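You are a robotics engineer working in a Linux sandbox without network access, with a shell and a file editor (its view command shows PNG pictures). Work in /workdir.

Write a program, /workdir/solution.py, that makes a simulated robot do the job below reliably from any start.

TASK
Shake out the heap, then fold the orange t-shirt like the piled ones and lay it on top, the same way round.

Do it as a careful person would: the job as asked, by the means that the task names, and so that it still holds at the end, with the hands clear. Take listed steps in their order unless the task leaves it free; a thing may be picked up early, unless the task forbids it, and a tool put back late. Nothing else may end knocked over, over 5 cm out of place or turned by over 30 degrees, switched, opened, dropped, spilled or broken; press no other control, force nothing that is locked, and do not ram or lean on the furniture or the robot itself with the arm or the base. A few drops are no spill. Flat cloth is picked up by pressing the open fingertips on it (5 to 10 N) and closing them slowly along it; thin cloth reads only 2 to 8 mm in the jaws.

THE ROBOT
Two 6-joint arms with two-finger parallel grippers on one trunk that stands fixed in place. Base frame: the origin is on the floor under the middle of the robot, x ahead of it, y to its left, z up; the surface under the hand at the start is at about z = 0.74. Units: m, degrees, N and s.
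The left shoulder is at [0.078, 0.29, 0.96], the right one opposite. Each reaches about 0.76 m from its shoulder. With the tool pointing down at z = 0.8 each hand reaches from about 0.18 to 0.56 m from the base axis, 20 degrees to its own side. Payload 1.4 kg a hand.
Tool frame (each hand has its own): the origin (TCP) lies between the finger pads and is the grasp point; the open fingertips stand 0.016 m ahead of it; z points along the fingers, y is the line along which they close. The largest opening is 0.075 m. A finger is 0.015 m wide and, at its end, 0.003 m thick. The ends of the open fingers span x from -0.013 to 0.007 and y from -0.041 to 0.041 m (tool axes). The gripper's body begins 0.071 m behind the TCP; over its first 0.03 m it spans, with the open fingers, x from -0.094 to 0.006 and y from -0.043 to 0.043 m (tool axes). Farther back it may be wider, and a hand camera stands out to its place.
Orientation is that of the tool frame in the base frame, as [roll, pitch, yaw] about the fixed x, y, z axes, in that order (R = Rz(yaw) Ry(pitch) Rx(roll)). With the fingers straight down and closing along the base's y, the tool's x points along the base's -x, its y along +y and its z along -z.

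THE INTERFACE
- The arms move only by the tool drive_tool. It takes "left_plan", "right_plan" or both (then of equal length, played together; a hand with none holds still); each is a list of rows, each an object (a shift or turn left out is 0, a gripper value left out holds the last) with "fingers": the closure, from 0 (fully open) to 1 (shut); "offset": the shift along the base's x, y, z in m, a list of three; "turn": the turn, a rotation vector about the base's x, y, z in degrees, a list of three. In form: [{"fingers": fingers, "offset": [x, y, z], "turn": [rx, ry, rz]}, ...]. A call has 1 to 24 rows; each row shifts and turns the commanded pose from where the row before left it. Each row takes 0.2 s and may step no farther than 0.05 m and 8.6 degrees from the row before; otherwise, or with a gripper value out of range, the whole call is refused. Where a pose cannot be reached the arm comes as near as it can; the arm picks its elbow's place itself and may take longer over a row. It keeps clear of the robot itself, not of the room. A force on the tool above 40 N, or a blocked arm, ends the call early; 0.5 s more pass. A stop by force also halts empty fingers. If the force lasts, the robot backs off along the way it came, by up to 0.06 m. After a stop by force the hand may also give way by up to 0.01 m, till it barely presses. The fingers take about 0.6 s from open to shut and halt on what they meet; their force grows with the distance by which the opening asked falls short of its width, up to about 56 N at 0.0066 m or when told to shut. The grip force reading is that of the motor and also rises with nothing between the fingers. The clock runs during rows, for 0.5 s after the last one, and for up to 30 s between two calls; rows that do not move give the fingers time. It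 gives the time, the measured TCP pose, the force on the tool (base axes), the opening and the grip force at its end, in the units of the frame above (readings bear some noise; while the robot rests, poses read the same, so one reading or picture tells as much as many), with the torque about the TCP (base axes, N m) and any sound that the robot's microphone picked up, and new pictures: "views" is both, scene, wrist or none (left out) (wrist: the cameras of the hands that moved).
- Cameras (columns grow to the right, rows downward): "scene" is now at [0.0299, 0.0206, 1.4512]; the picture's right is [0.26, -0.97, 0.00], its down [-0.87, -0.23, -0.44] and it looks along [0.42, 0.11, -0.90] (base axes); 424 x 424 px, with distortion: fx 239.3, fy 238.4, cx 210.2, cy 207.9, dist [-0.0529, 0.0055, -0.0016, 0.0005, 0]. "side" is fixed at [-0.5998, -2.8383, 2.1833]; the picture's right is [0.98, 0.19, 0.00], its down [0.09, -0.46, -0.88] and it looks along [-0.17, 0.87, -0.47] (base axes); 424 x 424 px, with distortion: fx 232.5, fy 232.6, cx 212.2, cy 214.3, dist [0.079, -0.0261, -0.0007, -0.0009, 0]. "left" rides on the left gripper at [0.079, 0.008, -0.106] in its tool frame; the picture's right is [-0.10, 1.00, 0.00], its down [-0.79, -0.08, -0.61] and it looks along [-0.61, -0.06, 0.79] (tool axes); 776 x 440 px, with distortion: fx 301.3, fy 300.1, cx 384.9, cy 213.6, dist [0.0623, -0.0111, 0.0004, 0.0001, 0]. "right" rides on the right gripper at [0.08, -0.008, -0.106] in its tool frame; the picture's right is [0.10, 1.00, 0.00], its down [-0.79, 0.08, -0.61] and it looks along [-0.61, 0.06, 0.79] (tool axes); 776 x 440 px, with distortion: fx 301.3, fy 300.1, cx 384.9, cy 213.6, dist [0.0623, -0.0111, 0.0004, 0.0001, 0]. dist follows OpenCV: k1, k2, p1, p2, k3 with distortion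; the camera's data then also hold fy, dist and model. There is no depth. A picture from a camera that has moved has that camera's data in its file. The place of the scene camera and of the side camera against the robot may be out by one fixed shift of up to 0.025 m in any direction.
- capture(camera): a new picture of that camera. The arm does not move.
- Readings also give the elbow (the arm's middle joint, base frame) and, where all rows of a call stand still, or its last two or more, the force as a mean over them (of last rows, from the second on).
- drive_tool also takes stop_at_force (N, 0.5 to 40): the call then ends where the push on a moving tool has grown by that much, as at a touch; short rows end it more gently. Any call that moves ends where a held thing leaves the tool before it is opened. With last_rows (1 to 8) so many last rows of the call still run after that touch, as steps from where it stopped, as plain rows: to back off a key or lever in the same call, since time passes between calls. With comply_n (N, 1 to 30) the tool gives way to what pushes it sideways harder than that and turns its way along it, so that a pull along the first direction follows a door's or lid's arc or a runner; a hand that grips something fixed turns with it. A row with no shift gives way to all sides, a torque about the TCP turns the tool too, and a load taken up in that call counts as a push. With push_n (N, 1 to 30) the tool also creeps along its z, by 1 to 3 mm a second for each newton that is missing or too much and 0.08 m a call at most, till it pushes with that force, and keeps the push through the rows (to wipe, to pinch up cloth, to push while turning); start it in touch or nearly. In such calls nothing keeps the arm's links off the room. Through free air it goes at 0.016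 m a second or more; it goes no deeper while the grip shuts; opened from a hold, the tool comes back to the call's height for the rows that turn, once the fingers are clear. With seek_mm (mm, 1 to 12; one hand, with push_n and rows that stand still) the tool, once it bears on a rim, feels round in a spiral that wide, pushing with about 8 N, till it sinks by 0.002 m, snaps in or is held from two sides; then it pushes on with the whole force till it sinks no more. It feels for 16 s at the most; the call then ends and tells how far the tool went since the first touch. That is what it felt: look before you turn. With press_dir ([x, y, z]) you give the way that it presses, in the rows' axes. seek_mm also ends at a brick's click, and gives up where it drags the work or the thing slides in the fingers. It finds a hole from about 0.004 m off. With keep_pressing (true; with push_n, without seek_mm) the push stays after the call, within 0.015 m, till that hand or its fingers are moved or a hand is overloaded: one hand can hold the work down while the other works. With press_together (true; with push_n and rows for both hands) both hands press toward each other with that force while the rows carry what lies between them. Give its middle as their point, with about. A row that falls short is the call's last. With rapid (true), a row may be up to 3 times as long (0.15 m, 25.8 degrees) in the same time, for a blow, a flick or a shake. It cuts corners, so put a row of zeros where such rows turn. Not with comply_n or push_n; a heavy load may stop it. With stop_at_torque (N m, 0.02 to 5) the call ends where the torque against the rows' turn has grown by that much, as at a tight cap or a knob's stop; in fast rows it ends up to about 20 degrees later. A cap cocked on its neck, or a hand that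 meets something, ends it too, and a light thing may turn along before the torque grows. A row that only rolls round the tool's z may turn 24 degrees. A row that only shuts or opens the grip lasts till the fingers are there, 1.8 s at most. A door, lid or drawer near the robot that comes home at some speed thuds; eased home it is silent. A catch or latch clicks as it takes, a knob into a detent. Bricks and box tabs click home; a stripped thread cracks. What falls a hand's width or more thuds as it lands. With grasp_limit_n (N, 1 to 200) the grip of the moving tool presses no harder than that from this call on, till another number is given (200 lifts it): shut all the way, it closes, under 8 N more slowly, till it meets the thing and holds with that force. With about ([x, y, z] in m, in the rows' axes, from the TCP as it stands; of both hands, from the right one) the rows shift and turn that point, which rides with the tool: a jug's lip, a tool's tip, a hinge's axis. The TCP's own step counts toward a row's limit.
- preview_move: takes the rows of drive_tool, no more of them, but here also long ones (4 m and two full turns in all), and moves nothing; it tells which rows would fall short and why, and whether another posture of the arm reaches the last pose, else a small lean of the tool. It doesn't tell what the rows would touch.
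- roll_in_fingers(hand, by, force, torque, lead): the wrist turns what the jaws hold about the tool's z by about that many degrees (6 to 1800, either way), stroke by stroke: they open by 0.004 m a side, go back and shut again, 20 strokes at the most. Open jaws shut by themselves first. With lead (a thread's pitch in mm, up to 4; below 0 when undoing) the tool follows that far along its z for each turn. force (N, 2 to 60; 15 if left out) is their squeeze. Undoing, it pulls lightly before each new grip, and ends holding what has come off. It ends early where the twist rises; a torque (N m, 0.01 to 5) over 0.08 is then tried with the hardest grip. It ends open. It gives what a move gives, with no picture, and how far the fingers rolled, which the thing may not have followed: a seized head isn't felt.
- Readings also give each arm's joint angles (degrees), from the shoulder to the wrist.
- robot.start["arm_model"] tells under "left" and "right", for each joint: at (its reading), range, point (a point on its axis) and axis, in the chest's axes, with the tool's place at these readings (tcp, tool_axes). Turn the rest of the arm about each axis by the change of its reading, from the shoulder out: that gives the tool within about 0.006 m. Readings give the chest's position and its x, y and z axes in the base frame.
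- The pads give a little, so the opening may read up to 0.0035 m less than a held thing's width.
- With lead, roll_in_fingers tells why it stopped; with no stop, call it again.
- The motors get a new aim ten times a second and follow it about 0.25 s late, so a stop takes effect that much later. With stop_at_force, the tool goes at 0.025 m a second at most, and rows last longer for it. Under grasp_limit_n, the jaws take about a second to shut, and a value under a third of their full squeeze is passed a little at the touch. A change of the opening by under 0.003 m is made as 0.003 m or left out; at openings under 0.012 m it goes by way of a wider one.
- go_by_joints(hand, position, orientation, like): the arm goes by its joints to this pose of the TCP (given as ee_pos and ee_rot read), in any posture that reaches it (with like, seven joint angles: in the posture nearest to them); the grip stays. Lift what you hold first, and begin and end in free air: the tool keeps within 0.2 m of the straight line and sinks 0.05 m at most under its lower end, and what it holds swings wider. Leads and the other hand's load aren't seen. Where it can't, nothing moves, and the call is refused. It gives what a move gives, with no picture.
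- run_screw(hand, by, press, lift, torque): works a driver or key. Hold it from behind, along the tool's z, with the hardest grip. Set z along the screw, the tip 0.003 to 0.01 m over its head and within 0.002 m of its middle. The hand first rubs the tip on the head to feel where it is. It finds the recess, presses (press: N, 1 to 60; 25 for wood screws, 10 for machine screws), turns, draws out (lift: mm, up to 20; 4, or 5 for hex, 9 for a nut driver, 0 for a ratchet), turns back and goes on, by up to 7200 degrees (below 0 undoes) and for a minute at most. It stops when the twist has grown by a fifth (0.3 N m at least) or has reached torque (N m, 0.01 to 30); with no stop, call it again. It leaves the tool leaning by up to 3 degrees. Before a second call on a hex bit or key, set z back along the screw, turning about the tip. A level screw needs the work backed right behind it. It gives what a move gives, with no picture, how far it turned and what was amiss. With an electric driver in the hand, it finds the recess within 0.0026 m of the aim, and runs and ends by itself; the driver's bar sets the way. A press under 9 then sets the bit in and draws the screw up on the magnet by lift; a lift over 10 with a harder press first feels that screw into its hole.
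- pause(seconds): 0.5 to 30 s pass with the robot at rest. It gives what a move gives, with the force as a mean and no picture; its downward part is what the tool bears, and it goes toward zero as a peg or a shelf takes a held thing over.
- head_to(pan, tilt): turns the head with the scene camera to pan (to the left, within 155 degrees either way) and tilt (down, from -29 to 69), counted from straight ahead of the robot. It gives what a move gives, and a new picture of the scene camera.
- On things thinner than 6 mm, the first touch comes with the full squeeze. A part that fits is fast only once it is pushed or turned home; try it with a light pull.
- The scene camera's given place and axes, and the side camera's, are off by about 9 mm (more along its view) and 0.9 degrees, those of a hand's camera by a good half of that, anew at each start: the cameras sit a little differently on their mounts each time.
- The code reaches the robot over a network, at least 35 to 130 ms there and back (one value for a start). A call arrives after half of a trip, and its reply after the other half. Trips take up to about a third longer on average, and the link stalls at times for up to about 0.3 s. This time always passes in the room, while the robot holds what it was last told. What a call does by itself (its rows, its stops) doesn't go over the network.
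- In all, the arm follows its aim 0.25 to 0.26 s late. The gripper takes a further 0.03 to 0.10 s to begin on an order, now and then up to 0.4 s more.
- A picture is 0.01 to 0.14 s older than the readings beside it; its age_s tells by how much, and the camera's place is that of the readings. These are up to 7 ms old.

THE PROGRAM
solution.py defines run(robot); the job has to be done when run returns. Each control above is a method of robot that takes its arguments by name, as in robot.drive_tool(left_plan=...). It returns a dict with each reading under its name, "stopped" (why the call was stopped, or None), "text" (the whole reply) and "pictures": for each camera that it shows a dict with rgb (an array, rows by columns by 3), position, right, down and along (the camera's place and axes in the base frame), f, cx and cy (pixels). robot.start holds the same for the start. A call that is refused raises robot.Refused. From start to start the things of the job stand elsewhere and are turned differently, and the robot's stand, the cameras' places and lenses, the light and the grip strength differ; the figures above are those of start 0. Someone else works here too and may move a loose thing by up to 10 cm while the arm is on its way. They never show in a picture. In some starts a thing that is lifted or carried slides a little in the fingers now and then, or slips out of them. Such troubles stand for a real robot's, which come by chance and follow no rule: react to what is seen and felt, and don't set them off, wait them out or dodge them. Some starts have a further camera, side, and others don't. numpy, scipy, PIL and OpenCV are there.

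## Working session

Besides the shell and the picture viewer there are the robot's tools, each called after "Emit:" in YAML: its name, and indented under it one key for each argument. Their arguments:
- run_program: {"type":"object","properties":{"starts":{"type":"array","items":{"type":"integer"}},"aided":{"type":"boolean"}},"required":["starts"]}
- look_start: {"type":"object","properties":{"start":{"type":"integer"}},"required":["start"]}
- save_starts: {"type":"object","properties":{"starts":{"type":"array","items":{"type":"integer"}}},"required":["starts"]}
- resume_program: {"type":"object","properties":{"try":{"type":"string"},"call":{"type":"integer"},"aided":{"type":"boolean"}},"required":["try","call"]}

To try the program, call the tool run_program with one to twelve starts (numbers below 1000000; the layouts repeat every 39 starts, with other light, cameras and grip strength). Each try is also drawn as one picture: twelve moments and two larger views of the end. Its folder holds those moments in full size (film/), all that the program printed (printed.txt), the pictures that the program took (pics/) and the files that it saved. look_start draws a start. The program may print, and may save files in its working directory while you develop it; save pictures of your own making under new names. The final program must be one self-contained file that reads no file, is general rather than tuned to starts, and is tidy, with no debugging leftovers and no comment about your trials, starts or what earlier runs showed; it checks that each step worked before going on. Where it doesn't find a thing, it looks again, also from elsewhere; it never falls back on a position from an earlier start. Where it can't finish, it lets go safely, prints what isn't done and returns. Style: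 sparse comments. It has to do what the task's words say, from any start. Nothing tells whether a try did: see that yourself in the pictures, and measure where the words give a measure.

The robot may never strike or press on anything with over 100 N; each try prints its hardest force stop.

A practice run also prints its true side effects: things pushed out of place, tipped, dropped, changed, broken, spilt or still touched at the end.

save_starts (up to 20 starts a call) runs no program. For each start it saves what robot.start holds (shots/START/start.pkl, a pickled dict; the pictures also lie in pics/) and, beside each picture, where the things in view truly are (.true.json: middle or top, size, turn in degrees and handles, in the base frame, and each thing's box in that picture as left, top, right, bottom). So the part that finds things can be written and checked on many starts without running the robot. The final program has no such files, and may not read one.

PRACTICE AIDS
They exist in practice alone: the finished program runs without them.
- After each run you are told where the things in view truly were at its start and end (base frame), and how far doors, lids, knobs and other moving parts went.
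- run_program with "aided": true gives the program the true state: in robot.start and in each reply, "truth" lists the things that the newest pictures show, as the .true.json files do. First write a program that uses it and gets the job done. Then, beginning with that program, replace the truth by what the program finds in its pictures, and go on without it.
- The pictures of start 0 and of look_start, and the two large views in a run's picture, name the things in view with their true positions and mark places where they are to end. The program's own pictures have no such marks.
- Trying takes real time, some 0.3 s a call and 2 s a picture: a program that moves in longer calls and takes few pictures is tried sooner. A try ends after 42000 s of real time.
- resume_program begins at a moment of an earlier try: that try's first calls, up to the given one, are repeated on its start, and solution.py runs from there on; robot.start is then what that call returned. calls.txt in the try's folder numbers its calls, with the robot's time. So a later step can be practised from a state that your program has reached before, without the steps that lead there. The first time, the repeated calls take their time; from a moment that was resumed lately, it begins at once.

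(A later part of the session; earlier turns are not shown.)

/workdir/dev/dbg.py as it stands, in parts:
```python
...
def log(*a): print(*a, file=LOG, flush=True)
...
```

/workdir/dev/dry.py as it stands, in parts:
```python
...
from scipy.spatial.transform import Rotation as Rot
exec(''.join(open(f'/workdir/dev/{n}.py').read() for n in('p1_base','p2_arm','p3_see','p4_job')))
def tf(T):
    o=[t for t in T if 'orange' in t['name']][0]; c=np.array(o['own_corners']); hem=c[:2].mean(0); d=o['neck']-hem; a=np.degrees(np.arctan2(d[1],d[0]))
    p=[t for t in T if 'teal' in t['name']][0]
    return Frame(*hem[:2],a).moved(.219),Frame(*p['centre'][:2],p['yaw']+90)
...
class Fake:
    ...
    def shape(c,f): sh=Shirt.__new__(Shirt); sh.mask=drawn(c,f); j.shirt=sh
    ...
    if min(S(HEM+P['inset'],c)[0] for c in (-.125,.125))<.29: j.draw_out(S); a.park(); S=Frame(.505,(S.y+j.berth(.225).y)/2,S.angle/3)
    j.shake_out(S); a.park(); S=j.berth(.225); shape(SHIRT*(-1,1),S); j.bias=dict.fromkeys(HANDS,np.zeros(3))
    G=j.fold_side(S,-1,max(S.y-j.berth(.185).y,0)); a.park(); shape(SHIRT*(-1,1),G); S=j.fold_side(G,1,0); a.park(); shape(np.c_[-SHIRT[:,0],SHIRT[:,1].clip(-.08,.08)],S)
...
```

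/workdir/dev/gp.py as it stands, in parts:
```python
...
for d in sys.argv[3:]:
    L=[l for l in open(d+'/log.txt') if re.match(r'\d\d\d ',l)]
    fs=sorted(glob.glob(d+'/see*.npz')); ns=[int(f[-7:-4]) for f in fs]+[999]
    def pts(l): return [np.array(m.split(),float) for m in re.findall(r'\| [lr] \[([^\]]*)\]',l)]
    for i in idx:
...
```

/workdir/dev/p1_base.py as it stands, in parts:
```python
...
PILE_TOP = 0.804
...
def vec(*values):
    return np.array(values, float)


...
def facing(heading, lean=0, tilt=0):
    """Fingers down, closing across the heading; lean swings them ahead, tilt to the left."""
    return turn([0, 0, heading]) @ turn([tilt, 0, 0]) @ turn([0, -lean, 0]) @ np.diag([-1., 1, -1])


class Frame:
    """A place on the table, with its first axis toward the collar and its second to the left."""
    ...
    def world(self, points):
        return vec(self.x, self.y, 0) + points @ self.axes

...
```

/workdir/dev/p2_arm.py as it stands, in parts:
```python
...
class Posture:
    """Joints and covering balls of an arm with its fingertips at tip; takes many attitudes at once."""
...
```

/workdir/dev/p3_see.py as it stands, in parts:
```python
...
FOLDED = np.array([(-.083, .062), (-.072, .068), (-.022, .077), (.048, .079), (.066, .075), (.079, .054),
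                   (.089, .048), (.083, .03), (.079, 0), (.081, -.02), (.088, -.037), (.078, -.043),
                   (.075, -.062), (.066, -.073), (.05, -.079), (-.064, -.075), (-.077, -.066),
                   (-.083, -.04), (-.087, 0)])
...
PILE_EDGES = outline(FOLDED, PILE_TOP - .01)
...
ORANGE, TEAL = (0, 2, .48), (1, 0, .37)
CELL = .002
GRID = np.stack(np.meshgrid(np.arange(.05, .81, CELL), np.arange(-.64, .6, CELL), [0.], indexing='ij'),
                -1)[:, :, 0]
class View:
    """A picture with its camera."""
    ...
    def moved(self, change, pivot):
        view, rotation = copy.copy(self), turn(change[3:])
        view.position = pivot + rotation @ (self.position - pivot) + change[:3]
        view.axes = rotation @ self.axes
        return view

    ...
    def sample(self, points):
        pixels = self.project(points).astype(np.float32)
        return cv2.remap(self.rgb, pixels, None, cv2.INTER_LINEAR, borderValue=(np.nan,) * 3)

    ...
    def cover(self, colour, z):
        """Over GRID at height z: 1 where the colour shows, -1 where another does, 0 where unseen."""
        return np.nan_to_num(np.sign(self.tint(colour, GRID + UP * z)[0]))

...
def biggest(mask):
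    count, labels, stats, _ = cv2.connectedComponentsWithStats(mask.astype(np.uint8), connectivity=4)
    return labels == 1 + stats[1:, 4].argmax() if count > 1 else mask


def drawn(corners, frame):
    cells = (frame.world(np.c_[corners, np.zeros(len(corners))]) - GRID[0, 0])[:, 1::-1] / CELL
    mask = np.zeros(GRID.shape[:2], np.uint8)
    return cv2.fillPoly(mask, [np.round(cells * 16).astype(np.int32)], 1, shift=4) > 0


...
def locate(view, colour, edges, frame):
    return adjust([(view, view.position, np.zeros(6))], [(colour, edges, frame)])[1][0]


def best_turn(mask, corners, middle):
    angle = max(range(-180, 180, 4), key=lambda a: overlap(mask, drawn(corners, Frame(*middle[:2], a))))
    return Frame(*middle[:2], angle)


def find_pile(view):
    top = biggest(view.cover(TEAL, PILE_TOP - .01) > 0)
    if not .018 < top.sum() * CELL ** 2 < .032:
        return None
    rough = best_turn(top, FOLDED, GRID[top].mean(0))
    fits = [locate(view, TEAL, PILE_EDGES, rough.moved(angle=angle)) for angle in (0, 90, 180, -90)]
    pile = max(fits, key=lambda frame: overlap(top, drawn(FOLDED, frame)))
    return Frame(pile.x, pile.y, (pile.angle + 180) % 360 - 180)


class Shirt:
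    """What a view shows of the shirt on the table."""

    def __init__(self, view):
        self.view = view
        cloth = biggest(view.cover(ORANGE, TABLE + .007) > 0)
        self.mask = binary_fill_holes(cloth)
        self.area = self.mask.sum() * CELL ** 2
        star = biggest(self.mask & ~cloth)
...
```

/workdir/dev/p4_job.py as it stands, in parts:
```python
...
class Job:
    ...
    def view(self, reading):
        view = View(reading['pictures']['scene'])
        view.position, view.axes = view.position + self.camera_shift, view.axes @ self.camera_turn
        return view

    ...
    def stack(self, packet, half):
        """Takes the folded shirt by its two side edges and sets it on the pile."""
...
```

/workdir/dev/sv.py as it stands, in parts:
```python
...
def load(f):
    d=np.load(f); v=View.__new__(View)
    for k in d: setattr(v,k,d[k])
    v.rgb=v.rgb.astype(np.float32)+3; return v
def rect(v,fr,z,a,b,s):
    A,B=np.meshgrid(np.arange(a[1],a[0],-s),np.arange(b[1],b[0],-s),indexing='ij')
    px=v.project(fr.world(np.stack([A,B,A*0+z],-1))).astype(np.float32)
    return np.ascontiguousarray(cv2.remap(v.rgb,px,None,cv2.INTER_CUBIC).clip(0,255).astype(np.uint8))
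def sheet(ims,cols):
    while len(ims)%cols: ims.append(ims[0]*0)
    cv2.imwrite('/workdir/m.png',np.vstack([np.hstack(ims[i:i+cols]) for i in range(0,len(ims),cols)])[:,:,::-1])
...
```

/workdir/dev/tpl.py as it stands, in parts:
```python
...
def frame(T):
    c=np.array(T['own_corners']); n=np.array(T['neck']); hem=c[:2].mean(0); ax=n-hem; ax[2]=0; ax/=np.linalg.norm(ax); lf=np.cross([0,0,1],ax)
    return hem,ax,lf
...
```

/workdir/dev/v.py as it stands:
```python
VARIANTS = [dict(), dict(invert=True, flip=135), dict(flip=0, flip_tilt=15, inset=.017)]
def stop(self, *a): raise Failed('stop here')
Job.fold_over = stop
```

```bash
cd /workdir; cat > dev/gq.py <<'E'
# gq.py cols dirs : top views from the flip on, with grip (cyan) and release (magenta) points
import sys,glob,re
sys.path.insert(0,'/workdir/dev'); from sv import *
ims=[]; n=int(sys.argv[1])
for d in sys.argv[3:]:
    L=[l for l in open(d+'/log.txt') if re.match(r'\d\d\d ',l)]
    fs=sorted(glob.glob(d+'/see*.npz')); ns=[int(f[-7:-4]) for f in fs]+[999]
    flip=max([int(l[:3]) for l in L if 'shake_out' in l] or [0]); first=min(i for i,k in enumerate(ns) if k>flip)
    def pts(l): return [np.array(m.split(),float) for m in re.findall(r'\| [lr] \[([^\]]*)\]',l)]
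    for i in range(first,min(first+n,len(fs))):
        s=.002; im=rect(load(fs[i]),Frame(0,0,0),.746,(.23,.71),(-.12,.36),s)
        nxt=[l for l in L if ns[i]<int(l[:3])<ns[i+1]]; prv=[l for l in L if ns[i-1]<int(l[:3])<ns[i]]
        g=[l for l in nxt if re.search(r'>(pinch|scoop) ',l)]; r=[l for l in prv if '>carry' in l]
        for ls,c in ((g,(0,255,255)),(r,(255,0,255))):
            for p in (pts(ls[-1]) if ls else []): cv2.drawMarker(im,(int((.36-p[1])/s),int((.71-p[0])/s)),c,0,7,1)
        cv2.putText(im,d.split('start')[-1]+':'+fs[i][-7:-4],(2,12),0,.45,(255,255,0),1); ims.append(im)
sheet(ims,int(sys.argv[2]))
E
python3 dev/gq.py 3 5 runs/039_start{40,42,10,79,88,1}; for s in 3 49 81; do grep -v ' T c' runs/039_start$s/log.txt | tail -n 4 | cut -c1-200; done
```

```text
011 draw_out>take>set_down>set_down>press t=22/87 | l [0.547 0.245 0.741] e[11  1 23] F[-1  1  7] g0.0402 | r [ 0.511 -0.008  0.743] e[ 8  8 29] F[-1  0  8] g0.0398
       stand left off [0. 6. 1.] rot(tool) [ 1.1 -1.4 -1.5] slope -1.0 agree 1.00 at [0.548 0.251] cpu 0.1
       stand right off [ 5. 10. -2.] rot(tool) [ 5.6  0.5 -0.9] slope 0.2 agree 1.00 at [0.515 0.002] cpu 0.1
012 draw_out>take>pinch          t=25/133 | l [0.545 0.243 0.739] e[ 8 -1 22] F[-4  1  7] g0.0000 | r [ 0.512 -0.003  0.743] e[10 13 29] F[2 1 7] g0.0027
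011 draw_out>take>set_down>set_down>press t=23/108 | l [0.503 0.339 0.742] e[11  3 21] F[-4  0  8] g0.0402 | r [0.558 0.102 0.749] e[20 17 48] F[-2 -2  8] g0.0402
       stand left off [-10.   2.   1.] rot(tool) [ 4.2 -3.6 -1.7] slope -0.1 agree 1.00 at [0.493 0.341] cpu 0.1
       stand right off [-17. -10.  -2.] rot(tool) [2.5 1.2 4.2] slope -0.7 agree 0.55 at [0.541 0.092] cpu 0.1
012 draw_out>take>pinch          t=26/143 | l [0.503 0.337 0.739] e[10  1 19] F[-1  0  9] g0.0000 | r [0.56  0.108 0.749] e[21 23 49] F[-1  0  7] g0.0020
011 draw_out>take>set_down>set_down>press t=22/100 | l [0.545 0.236 0.741] e[ 8 -2 24] F[-3  0  8] g0.0400 | r [ 0.517 -0.002  0.745] e[13  6 32] F[2 1 9] g0.0400
       stand left off [-4.  6.  3.] rot(tool) [ 4.2 -1.  -1.6] slope -0.2 agree 1.00 at [0.541 0.242] cpu 0.1
       stand right off [-7.  0.  2.] rot(tool) [-3.5 -2.1  3.4] slope -4.1 agree 1.00 at [ 0.51  -0.002] cpu 0.1
012 draw_out>take>pinch          t=25/133 | l [0.545 0.235 0.738] e[ 8 -3 21] F[-3 -1  8] g0.0000 | r [0.517 0.002 0.742] e[13 10 29] F[-2 -1  6] g0.0000
```

View /workdir/m.png

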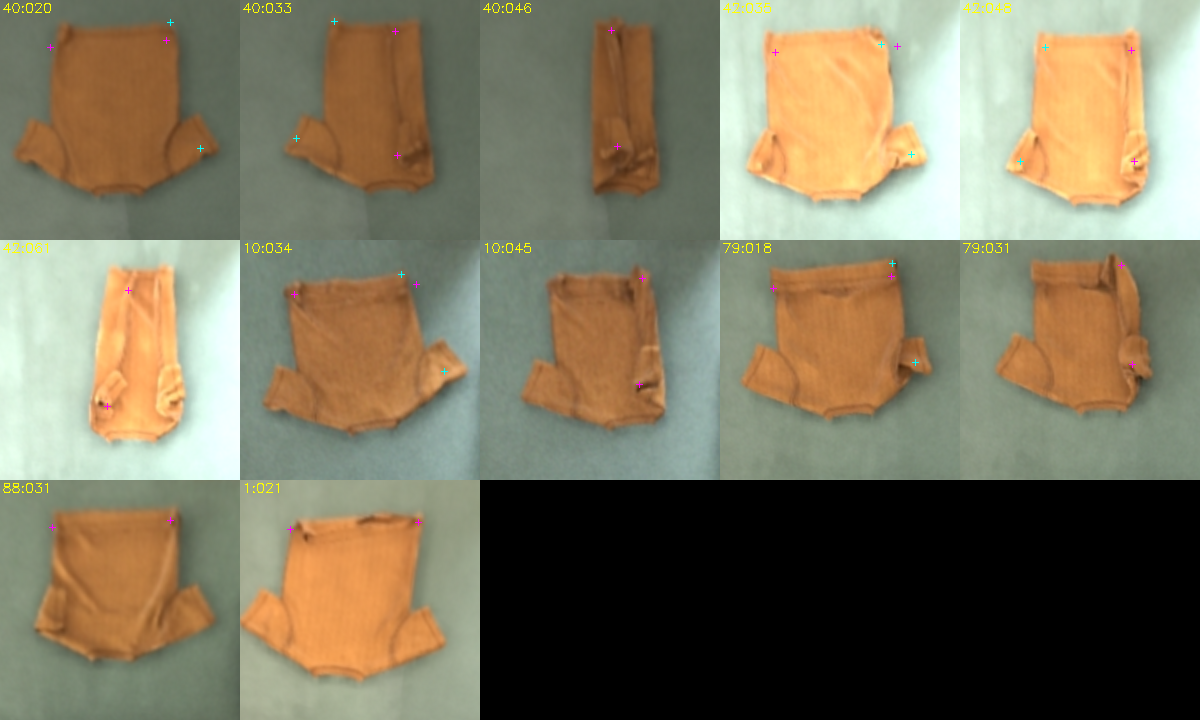

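```bash
cd /workdir; cat > dev/ps.py <<'E'
import sys,glob,re
rows=[]
for d in sys.argv[1:]:
    st={}; nf=0
    for l in open(d+'/log.txt'):
        m=re.search(r'stand (\w+) .* slope (\S+) agree (\S+) at \[\s*(\S+)\s+(\S+?)\s*\]',l)
        if m: st[m[1]]=(float(m[2]),float(m[3]),float(m[4]),float(m[5]))
        m=re.search(r"wish \{'left': \[(\S+), (\S+)\], 'right': \[(\S+), (\S+)\]",l)
        if m: w=list(map(float,m.groups()))
        if re.search(r'>pinch ',l) and st:
            step=l.split()[1].split('>')[0]; g=re.findall(r'g(0\.\d+)',l); F=re.findall(r'F\[[^\]]*?(-?\d+)\]',l)
            if step=='fold_side': nf+=1; step+=str(nf)
            for i,h in enumerate(('left','right')): rows.append((step,h,st[h][0],float(g[i])*1e3,d[5:].replace('_start',':'),F[i]))
for k in sorted({r[:2] for r in rows}):
    print(k,' '.join('%+.0f:%.1f'%r[2:4] for r in sorted(rows,key=lambda r:r[2]) if r[:2]==k))
E
python3 dev/ps.py runs/037_start* runs/039_start*; echo; python3 dev/ps.py runs/038_start*; for s in 1 88 79 10; do grep -v ' T c' runs/039_start$s/log.txt | tail -n 14 | grep -v '!!' | cut -c1-190; echo; done
```

```text
('draw_out', 'left') -1:1.9 -1:0.0 -1:2.5 -0:4.4 -0:0.0 -0:0.0
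('draw_out', 'right') -19:2.9 -4:0.0 -1:2.0 +0:2.7 +0:4.4 +0:2.2
('fold_side1', 'left') -3:1.9 -2:4.1 -0:5.0 +0:3.9
('fold_side1', 'right') -1:2.8 -0:4.1 -0:2.2 +6:4.4
('fold_side2', 'left') -1:3.4 +0:4.1
('fold_side2', 'right') -0:2.6 +5:2.4
('narrow', 'left') -0:2.9 +0:3.0
('narrow', 'right') -0:1.7 +0:2.3
('relay', 'left') -2:2.6 -1:3.0 -0:2.7 -0:2.7 -0:2.2 +0:3.2 +0:2.7
('relay', 'right') -13:2.2 -0:1.9 +0:3.0 +0:3.0 +0:5.1 +1:2.0 +4:2.3
('shake_out', 'left') -1:4.8 -1:3.0 -0:2.3 -0:2.2 -0:2.2 -0:2.0 -0:2.3 +0:4.1 +0:2.2 +0:2.0 +0:2.0 +3:2.7 +8:2.0
('shake_out', 'right') -3:3.0 -2:3.7 -1:4.1 -1:2.2 -0:5.2 -0:4.1 -0:3.0 +0:2.0 +0:2.7 +0:4.1 +0:4.2 +1:3.0 +5:1.9

('fold_side1', 'left') -1:1.9 -1:2.0 -0:1.9 -0:2.0 +0:1.7
('fold_side1', 'right') -5:5.4 -1:2.0 +1:4.4 +1:2.3 +1:6.2
('fold_side2', 'left') -1:1.7 -0:2.0 +0:1.9 +0:2.3 +1:0.0
('fold_side2', 'right') -2:2.0 -2:2.7 -1:2.3 -0:2.6 +0:2.7
('lay_out', 'left') -34:2.3 -0:4.7 -0:3.0 -0:2.9 +0:2.7 +1:2.1
('lay_out', 'right') -2:2.6 -2:4.3 +1:2.7 +1:2.8 +2:2.0 +8:4.1
('shake_out', 'left') -2:1.9 -1:2.0 -0:0.0 -0:2.0 +0:1.7 +0:2.3 +0:2.0 +0:0.0 +1:2.1
('shake_out', 'right') -2:2.3 -1:2.2 -0:0.0 -0:2.2 -0:2.0 -0:2.7 -0:2.0 +0:3.1 +6:0.0
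018 shake_out>unclasp            t=40/254 | l [0.612 0.298 0.77 ] e[-3 -3 -8] F[ 7  3 -2] g0.0296 | r [ 0.638 -0.038  0.765] e[-1  0 -9] F[10  3 -4] g0.0300
019 shake_out>unclasp            t=42/255 | l [0.611 0.309 0.866] e[ -4  -2 -11] F[-2 -1 -2] g0.0296 | r [ 0.639 -0.047  0.859] e[ -2   1 -14] F[ 8  2 -2] g0.0300
020 look>park>travel             t=46/258 | l [0.255 0.522 0.959] e[ 5  2 -1] F[3 2 3] g0.0296 | r [ 0.203 -0.581  0.981] e[ 3 -1  1] F[1 0 0] g0.0300
021 look                         t=0/259
    see: pile (0.433 -0.404 27.4) area 0.0929 | pile err [-3. -9.] 0.4
       wish {'left': [0.611, 0.008], 'right': [0.375, -0.015]}
022 fold_side>take>set_down>set_down>travel t=50/262 | l [0.633 0.01  0.855] e[-3  0  3] F[-3  2 -1] g0.0296 | r [ 0.349 -0.018  0.856] e[-1  0  4] F[-3 -2  1] g0.0300
023 fold_side>take>set_down>set_down t=52/263 | l [0.613 0.008 0.78 ] e[2 1 8] F[-8  6  2] g0.0395 | r [ 0.373 -0.016  0.774] e[-2 -1  2] F[-5 -2  1] g0.0399
024 fold_side>take>set_down>set_down>press t=54/277 | l [0.606 0.011 0.75 ] e[ 22 -10  52] F[-9  5 12] g0.0395 | r [ 0.371 -0.02   0.74 ] e[ 3  8 16] F[-2 -2  7] g0.0399
       stand left off [-38.   6.  -7.] rot(tool) [-4.8  1.2 -0.1] slope 4.4 agree 0.83 at [0.568 0.017] cpu 0.1
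       stand right off [  2. -10.   1.] rot(tool) [-2.8  5.6  1.5] slope 1.5 agree 1.00 at [ 0.372 -0.03 ] cpu 0.1
025 fold_side>take>set_down>set_down t=55/288 | l [ 0.653 -0.002  0.77 ] e[-1  0  3] F[-5  2  3] g0.0395 | r [ 0.379 -0.001  0.76 ] e[ 2 -1  4] F[-3 -2  2] g0.0399
026 fold_side>take>set_down>set_down>press t=57/301 | l [ 0.652 -0.002  0.759] e[ 23 -12  59] F[-3  2  7] g0.0395 | r [ 0.375 -0.006  0.741] e[ 5  7 22] F[ 0 -1  5] g0.0399

029 shake_out>let_go             t=65/392 | l [0.603 0.295 0.851] e[-1 -1 -9] F[ 0 -1 -2] g0.0301 | r [ 0.609 -0.029  0.843] e[ -3  -1 -15] F[ 4  1 -3] g0.0299
030 look>park>travel             t=69/395 | l [0.253 0.521 0.959] e[ 3  1 -1] F[3 3 1] g0.0301 | r [ 0.203 -0.582  0.977] e[ 3 -2 -3] F[ 3 -5  2] g0.0299
031 look                         t=0/396
    see: pile (0.358 -0.247 2.6) area 0.0807 | pile err [-10.   3.] 1.6
       wish {'left': [0.627, 0.01], 'right': [0.419, -0.035]}
032 fold_side>take>set_down>set_down>travel t=74/399 | l [0.65  0.019 0.855] e[-1  3  3] F[ 2 -2  0] g0.0301 | r [ 0.395 -0.042  0.854] e[ 1 -2  2] F[0 0 1] g0.0299
033 fold_side>take>set_down>set_down t=75/400 | l [0.629 0.011 0.779] e[2 1 7] F[ 3 -1  2] g0.0401 | r [ 0.417 -0.035  0.775] e[-2  0  3] F[0 0 0] g0.0399
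034 fold_side>take>set_down>set_down>press t=77/410 | l [0.625 0.014 0.739] e[ 25 -10  44] F[-5  2  7] g0.0401 | r [ 0.416 -0.038  0.745] e[ 4  8 23] F[-2 -1  7] g0.0398
       stand left off [-43.   5.   2.] rot(tool) [ 1.8 -0.9  0.8] slope -0.2 agree 0.71 at [0.581 0.019] cpu 0.1
       stand right off [ -8. -10.  -2.] rot(tool) [0.3 2.9 3.5] slope -2.0 agree 0.97 at [ 0.408 -0.048] cpu 0.1
035 fold_side>take>set_down>set_down t=78/419 | l [0.657 0.008 0.751] e[-15   7  -5] F[-3  2  3] g0.0401 | r [ 0.429 -0.025  0.76 ] e[-1 -3 -2] F[-4 -2  0] g0.0399
036 fold_side>take>set_down>set_down>press t=79/427 | l [0.663 0.009 0.752] e[17 -5 67] F[2 0 2] g0.0401 | r [ 0.431 -0.024  0.755] e[ 9 11 33] F[0 0 2] g0.0399

032 fold_side>take>set_down>set_down>travel t=75/407 | l [0.654 0.224 0.859] e[-3  4  3] F[-7  1  0] g0.0297 | r [0.444 0.226 0.854] e[-2 -2  0] F[-4 -5  1] g0.0301
033 fold_side>take>set_down>set_down>travel t=76/408 | l [0.66  0.203 0.855] e[-3  3  3] F[-8  1  0] g0.0297 | r [0.413 0.259 0.855] e[-1 -1  3] F[2 2 1] g0.0301
034 fold_side>take>set_down>set_down t=77/408 | l [0.642 0.207 0.78 ] e[4 1 8] F[4 1 0] g0.0398 | r [0.437 0.258 0.779] e[-1  3  7] F[-4 -8  1] g0.0400
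035 fold_side>take>set_down>set_down>press t=79/426 | l [0.64  0.207 0.752] e[31 -4 49] F[-7  2 11] g0.0398 | r [0.438 0.259 0.745] e[18 31 58] F[-5 -6  8] g0.0400
       stand left off [-42.   3. -10.] rot(tool) [-3.3 -0.5 -5.9] slope -1.3 agree 0.55 at [0.598 0.21 ] cpu 0.1
       stand right off [-12. -17.  -2.] rot(tool) [ 2.4  7.7 -1.9] slope -3.4 agree 0.77 at [0.426 0.242] cpu 0.1
036 fold_side>take>set_down>set_down t=80/437 | l [0.68  0.202 0.774] e[1 0 4] F[-10   2   1] g0.0398 | r [0.449 0.269 0.766] e[-2  2  4] F[ 5  8 -2] g0.0400
037 fold_side>take>set_down>set_down>press t=83/456 | l [0.676 0.202 0.753] e[25 -4 45] F[-8  1  8] g0.0396 | r [0.451 0.27  0.747] e[18 29 60] F[-4 -5  8] g0.0400
       stand left off [-25.   3. -11.] rot(tool) [-3.5 -1.4 -4.4] slope 1.2 agree 0.59 at [0.651 0.206] cpu 0.1
       stand right off [-26. -34.  -1.] rot(tool) [-4.2  1.8 -2.9] slope 3.7 agree 0.76 at [0.425 0.235] cpu 0.1
038 fold_side>take>set_down>set_down t=84/466 | l [0.669 0.204 0.757] e[  2   2 -13] F[12 -2 -1] g0.0398 | r [0.448 0.268 0.749] e[-16 -19 -15] F[-2 -2  3] g0.0400
039 fold_side>take>set_down>set_down>press t=85/474 | l [0.668 0.203 0.756] e[29 -4 46] F[2 0 3] g0.0398 | r [0.453 0.267 0.751] e[ 6  6 66] F[1 0 0] g0.0400

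       wish {'left': [0.61, 0.211], 'right': [0.393, 0.243]}
046 fold_side>take>set_down>set_down>travel t=108/523 | l [0.63  0.208 0.856] e[-4  1  4] F[-10   2  -1] g0.0300 | r [0.369 0.246 0.858] e[ 1 -1  6] F[-2 -4  1] g0.0296
047 fold_side>take>set_down>set_down t=109/524 | l [0.61  0.211 0.781] e[ 1 -1  9] F[-5  2  1] g0.0400 | r [0.391 0.245 0.773] e[-2  2  1] F[-5 -9  0] g0.0396
048 fold_side>take>set_down>set_down>press t=111/535 | l [0.601 0.213 0.74 ] e[15 -2 29] F[-7  1  7] g0.0400 | r [0.395 0.247 0.752] e[18 31 57] F[-2 -3  9] g0.0396
       stand left off [-3. -2.  3.] rot(tool) [-4.  14.1 -6.1] slope 2.5 agree 0.89 at [0.597 0.211] cpu 0.1
       stand right off [ 1.  4. -9.] rot(tool) [2.  1.4 3.1] slope 0.2 agree 0.77 at [0.396 0.251] cpu 0.1
049 fold_side>take>set_down>set_down t=113/543 | l [0.62  0.209 0.76 ] e[-2 -3  3] F[-4  1  2] g0.0400 | r [0.388 0.234 0.759] e[ -2  -1 -10] F[ 5  9 -3] g0.0396
050 fold_side>take>set_down>set_down>press t=115/559 | l [0.616 0.21  0.738] e[19 -6 32] F[-3  0  7] g0.0400 | r [0.387 0.232 0.752] e[13 23 46] F[-4 -6  8] g0.0396
       stand left off [-49. -10.   6.] rot(tool) [ 1.8 -9.2 -2. ] slope -4.9 agree 0.69 at [0.567 0.2  ] cpu 0.1
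       stand right off [ 5.  6. -9.] rot(tool) [3.3 1.2 4.4] slope -0.5 agree 0.74 at [0.392 0.238] cpu 0.1
051 fold_side>take>set_down>set_down t=116/568 | l [0.615 0.211 0.741] e[-49 -12 -14] F[1 0 0] g0.0400 | r [0.389 0.234 0.756] e[ -2  -5 -13] F[0 0 1] g0.0396
052 fold_side>take>set_down>set_down>press t=118/578 | l [0.642 0.218 0.743] e[ 0 -8 43] F[-4  1  7] g0.0400 | r [0.391 0.235 0.752] e[16 21 48] F[-5 -8  7] g0.0398
```

```bash
cd /workdir; for s in 40 42; do grep -A1 -B0 " look  " runs/039_start$s/log.txt | grep ' T c' | cut -c1-250; grep -E "carry|unclasp|wish|see:" runs/039_start$s/log.txt | cut -c1-170; done; python3 - <<'E'
import sys,glob
sys.path.insert(0,'/workdir/dev'); from sv import *
ims=[]
for s in (40,42):
    for f in sorted(glob.glob(f'runs/039_start{s}/see*.npz'))[-3:]:
        ims.append(rect(load(f),Frame(0,0,0),.746,(.27,.70),(-.11,.33),.0011))
sheet(ims,3)
E
```

```text
      T c [0.498, 0.038, 0.742] top 0.749 open 1.0 neck [0.658, 0.045, 0.742] own [[0.31, 0.165, 0.742], [0.321, -0.104, 0.744], [0.594, -0.167, 0.743], [0.576, 0.251, 0.743]] pile (0.431 -0.394 27.0) corners [[0.31, 0.165, 0.742], [0.321, -0.104, 0.
      T c [0.49, 0.137, 0.744] top 0.765 open 0.96 neck [0.331, 0.136, 0.742] own [[0.661, 0.238, 0.758], [0.655, 0.027, 0.757], [0.404, -0.059, 0.744], [0.4, 0.337, 0.746]] pile (0.431 -0.394 27.0) corners [[0.408, 0.345, 0.744], [0.412, -0.067, 0.7
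      T c [0.493, 0.091, 0.746] top 0.781 open 0.75 neck [0.338, 0.068, 0.742] own [[0.67, 0.181, 0.754], [0.655, 0.073, 0.76], [0.398, 0.016, 0.776], [0.409, 0.273, 0.749]] pile (0.431 -0.394 27.0) corners [[0.409, 0.273, 0.749], [0.351, -0.017, 0.7
      T c [0.488, 0.082, 0.749] top 0.782 open 0.45 neck [0.334, 0.099, 0.742] own [[0.663, 0.091, 0.763], [0.647, 0.087, 0.754], [0.392, 0.032, 0.768], [0.391, 0.117, 0.765]] pile (0.431 -0.394 27.0) corners [[0.323, 0.142, 0.749], [0.343, 0.013, 0.
    see: pile (0.433 -0.396 -152.3) area 0.1013 spread (0.524 0.041 4.0) ov 0.965 hem [-0.218, -0.217, -0.218] | pile err [ 1. -2.] -179.3 neck [133.  -6.] open 1.00 top 
    see: pile (0.453 -0.410 -152.3) area 0.1013 spread (0.544 0.027 4.0) ov 0.965 hem [-0.218, -0.217, -0.218] | pile err [ 12. -24.] -179.3 neck [114.  10.] open 1.00 to
    see: pile (0.434 -0.409 -150.9) area 0.1025 spread (0.530 0.032 3.5) ov 0.973 hem [-0.218, -0.218, -0.218] | pile err [ -4. -15.] -177.9 neck [129.   6.] open 1.00 to
       wish {'left': [0.329, 0.144], 'right': [0.344, -0.105]}
012 shake_out>carry>carry        t=33/177 | l [0.333 0.239 1.124] e[-1 -6 -2] F[ 1 -5 -1] g0.0022 | r [ 3.500e-01 -1.000e-03  1.118e+00] e[-6  9 -9] F[-3 -1 -7] g0.0026
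014 shake_out>carry>carry        t=37/206 | l [0.241 0.229 1.107] e[-4 -7  6] F[-1 -1  3] g0.0022 | r [ 0.265 -0.008  1.104] e[-2 10  2] F[2 4 2] g0.0026
015 shake_out>carry>carry        t=42/243 | l [0.614 0.259 0.771] e[ 1 -9 12] F[-10  -5   3] g0.0022 | r [0.628 0.027 0.767] e[-7 13  6] F[-11  -2   2] g0.0026
016 shake_out>unclasp            t=44/251 | l [0.623 0.269 0.766] e[ 0 -3  6] F[-8 -3  2] g0.0296 | r [0.631 0.023 0.765] e[2 1 3] F[2 1 1] g0.0303
017 shake_out>unclasp            t=45/257 | l [0.618 0.308 0.765] e[-3 -3 -6] F[ 9  3 -3] g0.0296 | r [ 0.628 -0.017  0.766] e[-3  0 -9] F[ 7  3 -2] g0.0303
018 shake_out>unclasp            t=47/258 | l [0.618 0.321 0.862] e[-3 -1 -9] F[ 5  1 -3] g0.0296 | r [ 0.629 -0.028  0.862] e[ -2  -1 -13] F[ 1  0 -3] g0.0303
    see: pile (0.436 -0.410 -150.2) area 0.0940 | pile err [ -3. -17.] -177.2
       wish {'left': [0.636, 0.018], 'right': [0.408, -0.043]}
029 fold_side>carry>carry        t=73/399 | l [0.646 0.049 0.775] e[-2 -3 -1] F[ 3 -2 -1] g0.0019 | r [0.398 0.045 0.763] e[5 4 3] F[-1 -2  3] g0.0022
    see: pile (0.434 -0.408 -152.3) area 0.0726 | pile err [ -3. -14.] -179.3
       wish {'left': [0.645, 0.174], 'right': [0.407, 0.237]}
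042 fold_side>carry>carry        t=109/572 | l [0.649 0.097 0.762] e[-4  4 -8] F[ 9 -6 -2] g0.0033 | r [0.417 0.084 0.765] e[ 2  0 -1] F[-3 -2  0] g0.0026
    see: pile (0.435 -0.409 -150.3) area 0.0427 box (0.490 0.072 1.8) 0.334 x 0.123 | pile err [ -3. -15.] -177.3
      T c [0.411, 0.136, 0.742] top 0.749 open 1.0 neck [0.571, 0.112, 0.742] own [[0.251, 0.295, 0.742], [0.212, 0.029, 0.744], [0.468, -0.084, 0.743], [0.528, 0.33, 0.743]] pile (0.327 -0.293 -3.0) corners [[0.212, 0.029, 0.744], [0.468, -0.084, 0.
      T c [0.483, 0.119, 0.742] top 0.749 open 1.0 neck [0.641, 0.115, 0.742] own [[0.307, 0.26, 0.742], [0.297, -0.009, 0.743], [0.567, -0.089, 0.742], [0.58, 0.322, 0.741]] pile (0.327 -0.293 -3.0) corners [[0.297, -0.009, 0.743], [0.567, -0.089, 0
      T c [0.476, 0.132, 0.745] top 0.769 open 0.89 neck [0.317, 0.123, 0.745] own [[0.644, 0.248, 0.749], [0.649, 0.039, 0.755], [0.383, -0.047, 0.749], [0.367, 0.277, 0.759]] pile (0.327 -0.293 -3.0) corners [[0.372, 0.299, 0.752], [0.39, -0.056, 0
      T c [0.466, 0.091, 0.746] top 0.778 open 0.77 neck [0.308, 0.085, 0.745] own [[0.644, 0.185, 0.748], [0.636, 0.025, 0.757], [0.38, -0.009, 0.768], [0.367, 0.238, 0.758]] pile (0.327 -0.293 -3.0) corners [[0.331, -0.006, 0.751], [0.641, -0.004, 
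      T c [0.473, 0.082, 0.748] top 0.786 open 0.55 neck [0.317, 0.094, 0.743] own [[0.628, 0.072, 0.759], [0.646, 0.039, 0.755], [0.392, -0.002, 0.766], [0.371, 0.139, 0.779]] pile (0.327 -0.293 -3.0) corners [[0.341, 0.003, 0.752], [0.65, 0.008, 0.
    see: pile (0.311 -0.297 -2.1) area 0.0961 spread (0.432 0.121 -8.2) ov 0.918 hem [-0.216, -0.216, -0.216] | pile err [-15.  -5.] 0.9 neck [139.  11.] open 1.00 top 0.
    see: pile (0.321 -0.289 -2.1) area 0.0961 spread (0.442 0.129 -8.2) ov 0.918 hem [-0.216, -0.216, -0.216] | pile err [-6.  3.] 0.9 neck [130.   2.] open 1.00 top 0.74
    see: pile (0.326 -0.293 -1.7) area 0.1012 spread (0.444 0.136 -7.7) ov 0.969 hem [-0.217, -0.217, -0.217] | pile err [-1.  0.] 1.3 neck [129.  -7.] open 1.00 top 0.74
       wish {'left': [0.545, 0.248], 'right': [0.512, 0.0]}
013 draw_out>carry>carry         t=27/154 | l [0.595 0.239 0.756] e[-3 -1  1] F[-3  0  0] g0.0025 | r [ 0.584 -0.01   0.763] e[-2  5  6] F[1 1 1] g0.0043
    see: pile (0.326 -0.293 -1.5) area 0.0989 spread (0.518 0.124 -1.4) ov 0.948 hem [-0.218, -0.218, -0.217] | pile err [-1.  0.] 1.5 neck [123.  -6.] open 1.00 top 0.74
       wish {'left': [0.327, 0.253], 'right': [0.321, 0.003]}
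027 shake_out>carry>carry        t=57/293 | l [0.322 0.228 1.131] e[-4 -4  2] F[ 0 -2  0] g0.0022 | r [ 0.336 -0.02   1.119] e[-7 14 -7] F[ 0  3 -3] g0.0038
029 shake_out>carry>carry        t=61/330 | l [0.231 0.216 1.106] e[-5 -9  2] F[ 1 -6 -3] g0.0022 | r [ 0.249 -0.027  1.107] e[-5 14  6] F[1 4 1] g0.0040
030 shake_out>carry>carry        t=66/365 | l [0.605 0.249 0.771] e[ 1 -8 10] F[ 0 -1  1] g0.0020 | r [0.616 0.006 0.766] e[-6 15  7] F[-10  -2   1] g0.0038
031 shake_out>unclasp            t=67/371 | l [0.615 0.256 0.769] e[ 1 -4  7] F[-6 -2  1] g0.0298 | r [0.612 0.001 0.755] e[-3  3 -6] F[ 0  0 -1] g0.0296
032 shake_out>unclasp            t=69/373 | l [0.615 0.297 0.78 ] e[ 1 -3  6] F[-8 -4  1] g0.0298 | r [ 0.611 -0.04   0.763] e[ -5   2 -10] F[10  3 -4] g0.0296
033 shake_out>unclasp            t=71/375 | l [0.612 0.306 0.862] e[ -2  -4 -12] F[-1 -1 -2] g0.0298 | r [ 0.613 -0.051  0.86 ] e[ -3   1 -12] F[ 3  2 -3] g0.0296
    see: pile (0.326 -0.293 -1.4) area 0.0854 | pile err [-1.  0.] 1.6
       wish {'left': [0.605, 0.038], 'right': [0.39, -0.016]}
044 fold_side>carry>carry        t=101/543 | l [0.608 0.017 0.76 ] e[ 1 -2  4] F[-6  1  2] g0.0028 | r [0.387 0.011 0.77 ] e[3 0 5] F[-4 -4  1] g0.0028
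    see: pile (0.326 -0.293 -1.5) area 0.0737 | pile err [-1.  0.] 1.5
       wish {'left': [0.614, 0.198], 'right': [0.369, 0.232]}
057 fold_side>carry>carry        t=130/661 | l [0.608 0.104 0.763] e[ 1 -1  6] F[-11   4   1] g0.0031 | r [0.377 0.146 0.76 ] e[ 0 -3 -4] F[-1  0 -2] g0.0024
    see: pile (0.326 -0.293 -1.5) area 0.0527 box (0.477 0.084 -1.3) 0.328 x 0.157 | pile err [-1.  0.] 1.5
```

View /workdir/m.png

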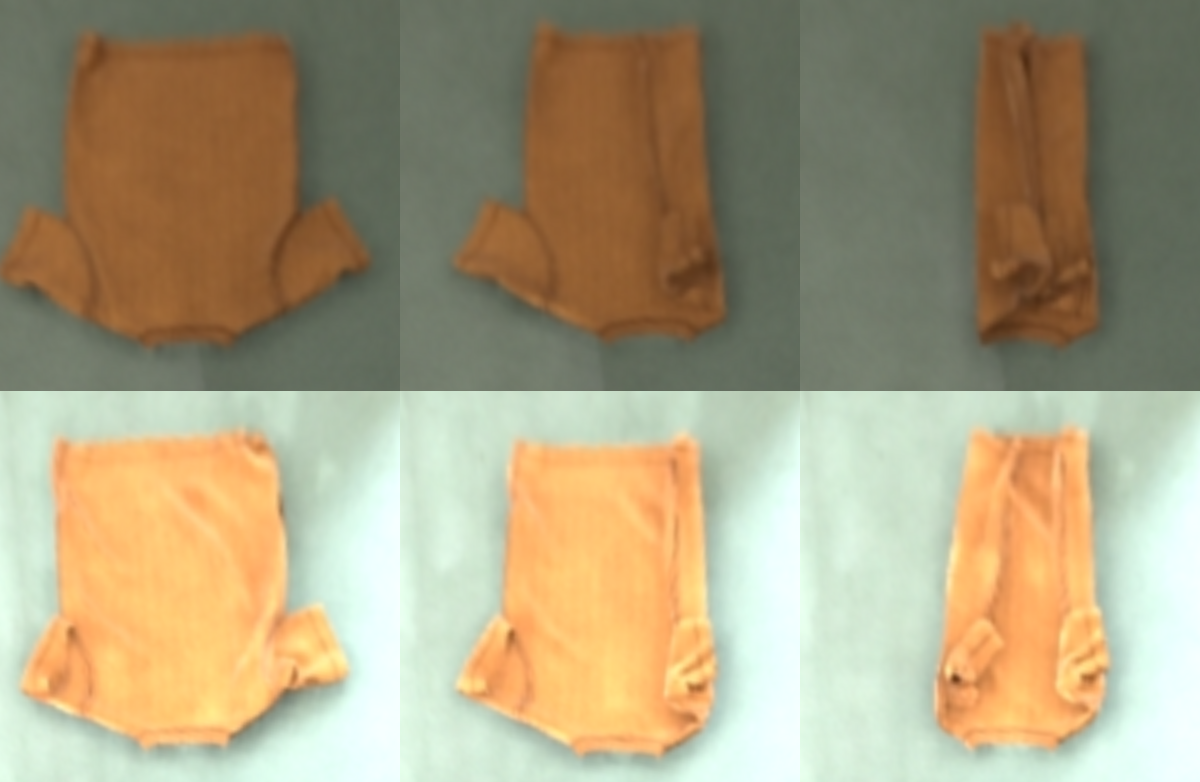

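```bash
cd /workdir; cat > /tmp/r.py <<'E'
import sys
sys.argv=sys.argv[:1]
exec(open('/workdir/dev/dry.py').read().split("class Fake")[0])
for n in range(20):
    S,p=tf(json.load(open(f'/workdir/shots/{n}/pics/000_scene.true.json'))['things'])
    tray=GRID[drawn(np.array([(-.13,-.115),(.13,-.115),(.13,.115),(-.13,.115)]),p)]
    rim=[tray[np.abs(tray[:,0]-x)<.02,1].max(initial=-1).round(3) for x in (.3,.35,.4,.45,.55,.6)]
    print(n,'pile %.2f %.3f %3.0f'%(p.x,p.y,p.angle),'rim',*rim,' shirt %.2f %.2f %3.0f'%(S.x,S.y,S.angle))
for far in (.55,.58,.6,.62,.64,.66,.68):
    print(far,[(l,int(Posture('left',vec(.06+far,.3,.742),facing(0,l)).joints[2])) for l in (15,20,25,30,35,40,45)])
print([(l,round(float(Posture('left',vec(.6,.3,.742),facing(0,l)).balls[-1,2]-.74),3)) for l in (25,30,35,40,45)])
E
python3 /tmp/r.py
```

```text
0 pile 0.43 -0.403  -6 rim -0.274 -0.276 -0.282 -0.288 -0.298 -1.0  shirt 0.52 0.08   9
1 pile 0.43 -0.394  27 rim -0.322 -0.296 -0.27 -0.246 -0.302 -0.398  shirt 0.53 0.04   2
2 pile 0.42 -0.262  20 rim -0.176 -0.158 -0.14 -0.122 -0.184 -0.318  shirt 0.54 0.20   7
3 pile 0.33 -0.293  -3 rim -0.176 -0.178 -0.18 -0.182 -1.0 -1.0  shirt 0.45 0.13  -8
4 pile 0.42 -0.256  13 rim -0.162 -0.15 -0.138 -0.126 -0.154 -1.0  shirt 0.48 0.16  22
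5 pile 0.39 -0.364 -22 rim -0.208 -0.214 -0.234 -0.254 -0.294 -1.0  shirt 0.46 0.04   1
6 pile 0.34 -0.264   0 rim -0.148 -0.148 -0.148 -0.148 -1.0 -1.0  shirt 0.48 0.15 -10
7 pile 0.39 -0.342  16 rim -0.242 -0.228 -0.214 -0.198 -0.372 -1.0  shirt 0.48 0.10  22
8 pile 0.40 -0.201  -6 rim -0.072 -0.076 -0.082 -0.088 -0.098 -1.0  shirt 0.52 0.21   7
9 pile 0.39 -0.307 -14 rim -0.164 -0.174 -0.186 -0.198 -0.222 -1.0  shirt 0.45 0.10  23
10 pile 0.37 -0.249   1 rim -0.134 -0.134 -0.134 -0.132 -1.0 -1.0  shirt 0.44 0.20  10
11 pile 0.49 -0.383   9 rim -1.0 -0.286 -0.278 -0.272 -0.256 -0.25  shirt 0.51 0.03 -17
12 pile 0.37 -0.177 -10 rim -0.046 -0.054 -0.062 -0.072 -1.0 -1.0  shirt 0.46 0.24 -21
13 pile 0.32 -0.296  27 rim -0.17 -0.144 -0.134 -0.216 -1.0 -1.0  shirt 0.41 0.13  -9
14 pile 0.37 -0.405  26 rim -0.302 -0.278 -0.254 -0.244 -0.43 -1.0  shirt 0.50 0.07   2
15 pile 0.38 -0.280 -21 rim -0.126 -0.136 -0.156 -0.176 -0.214 -1.0  shirt 0.43 0.09  -2
16 pile 0.36 -0.213 -15 rim -0.072 -0.086 -0.1 -0.112 -1.0 -1.0  shirt 0.46 0.19  -4
17 pile 0.32 -0.377  18 rim -0.258 -0.242 -0.228 -0.28 -1.0 -1.0  shirt 0.46 0.03   3
18 pile 0.40 -0.278   9 rim -0.174 -0.166 -0.158 -0.15 -0.252 -1.0  shirt 0.44 0.17   3
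19 pile 0.41 -0.330 -12 rim -0.19 -0.196 -0.206 -0.216 -0.238 -1.0  shirt 0.46 0.13   8
0.55 [(15, 34), (20, 53), (25, 66), (30, 76), (35, 85), (40, 92), (45, 99)]
0.58 [(15, 13), (20, 21), (25, 48), (30, 62), (35, 72), (40, 81), (45, 88)]
0.6 [(15, 13), (20, 13), (25, 27), (30, 50), (35, 62), (40, 72), (45, 81)]
0.62 [(15, 13), (20, 13), (25, 13), (30, 30), (35, 50), (40, 63), (45, 72)]
0.64 [(15, 13), (20, 13), (25, 13), (30, 13), (35, 32), (40, 51), (45, 62)]
0.66 [(15, 13), (20, 13), (25, 13), (30, 13), (35, 13), (40, 32), (45, 50)]
0.68 [(15, 13), (20, 13), (25, 13), (30, 13), (35, 13), (40, 13), (45, 31)]
[(25, 0.079), (30, 0.068), (35, 0.056), (40, 0.044), (45, 0.032)]
```

```bash
cd /workdir; python3 - <<'E'
import sys,glob,re
sys.path.insert(0,'/workdir/dev'); from sv import *
ims=[]
for s in (40,42,1,10,79,88):
    d=f'runs/039_start{s}'; fr=Frame(*map(float,re.findall(r'pile \(([^)]*)\)',''.join(l for l in open(d+'/log.txt') if ' T c' in l))[0].split()))
    ims.append(rect(load(sorted(glob.glob(d+'/see*.npz'))[2]),fr,.8,(-.12,.12),(-.12,.12),.0012))
for s in (40,42,1,10,79,88):
    f=sorted(glob.glob(f'runs/039_start{s}/pics/*_right.png'))[1]
    ims.append(cv2.resize(cv2.imread(f)[:400,188:588,::-1],ims[0].shape[1::-1],interpolation=cv2.INTER_AREA))
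sheet(ims,6)
E
```

```text
(no output)
```

View /workdir/m.png

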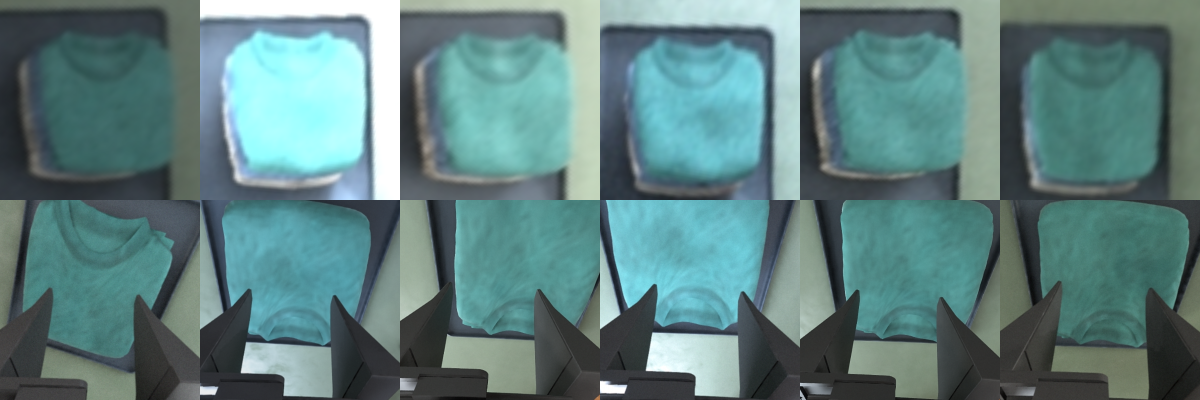

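```bash
cd /workdir; ls shots | wc -l; cat > /tmp/pc.py <<'E'
import sys,glob,pickle,json
sys.argv=sys.argv[:1]
exec(open('/workdir/dev/dry.py').read().split("class Fake")[0])
sys.path.insert(0,'/workdir/dev'); from sv import load
def collar(view,frame):
    along,across=np.meshgrid(np.arange(.015,.066,.003),np.arange(-.036,.037,.003),indexing='ij')
    shade=np.log(view.sample(frame.world(np.stack([along,across,0*along+PILE_TOP],-1))).sum(-1))
    return np.nanmean(np.abs(cv2.Laplacian(cv2.GaussianBlur(shade,(0,0),1),-1))[2:-2,2:-2])
out=[]
for f in sorted(glob.glob('/workdir/runs/03[4-9]*/see001.npz')+glob.glob('/workdir/runs/03[89]*/see003.npz')):
    v=load(f); v.__class__=View; p=find_pile(v)
    if p is None: print(f,'none'); continue
    if abs(p.angle)>90: p=p.moved(angle=180)
    c=[collar(v,p.moved(angle=a)) for a in (0,90,180,-90)]
    out.append(c[0]/max(c[1:]))
print(len(out),np.sort(out).round(1))
E
python3 /tmp/pc.py
```

```text
80
18 [1.9 1.9 1.9 1.9 2.  2.1 2.1 2.2 2.2 2.2 2.2 2.2 2.2 2.2 2.2 2.3 2.5 2.5]
```

```bash
cd /workdir; python3 - <<'E'
p='/workdir/dev/p3_see.py'; s=open(p).read()
a=s.index("def find_pile"); b=s.index("class Shirt:")
s=s[:a]+'''def collar_shading(view, frame):
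    """How uneven the pile's top looks where the frame puts the collar."""
    along, across = np.meshgrid(np.arange(.015, .066, .003), np.arange(-.036, .037, .003))
    shade = np.log(view.sample(frame.world(np.dstack([along, across, 0 * along + PILE_TOP]))).sum(-1))
    return np.nan_to_num(np.abs(cv2.Laplacian(cv2.GaussianBlur(shade, (0, 0), 1), -1))[2:-2, 2:-2]).mean()


def find_pile(view):
    top = biggest(view.cover(TEAL, PILE_TOP - .01) > 0)
    if not .018 < top.sum() * CELL ** 2 < .032:
        return None
    rough = best_turn(top, FOLDED, GRID[top].mean(0))
    rough = max((rough.moved(angle=angle) for angle in (0, 90, 180, -90)), key=lambda f: collar_shading(view, f))
    pile = locate(view, TEAL, PILE_EDGES, rough)
    return Frame(pile.x, pile.y, (pile.angle + 180) % 360 - 180)


'''+s[b:]
open(p,'w').write(s)
E
cat > /tmp/pc.py <<'E'
import sys,glob,pickle,json
sys.argv=sys.argv[:1]
exec(open('/workdir/dev/dry.py').read().split("class Fake")[0])
e=[]
for n in sorted(map(int,os.listdir('/workdir/shots'))):
    st=pickle.load(open(f'/workdir/shots/{n}/start.pkl','rb')); v=View(st['pictures']['scene']); p=find_pile(v)
    try: t=tf(json.load(open(f'/workdir/shots/{n}/pics/000_scene.true.json'))['things'])[1]
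    except Exception: continue
    e.append('%d:-'%n if p is None else '%.0f'%(p.angle-t.angle))
print(*e)
E
python3 /tmp/pc.py
```

```text
1 1 1 1 1 1 1 1 -0 -0 0 1 -1 -1 -0 1 0 -0 1 0 2 1 -0 2 2 -1 0 1 -0 1 1 50:- 0 0 -3 0 0 0 2 2 2 -0 -0 2 2 1 0 1 1 -0 1 89:- 1 2 -1 -0 -0 1 1 97:- 2 -1 1 1 2 1 3 -0 0 -0 2 3 1 0 0 -0 0 0 2 0
```

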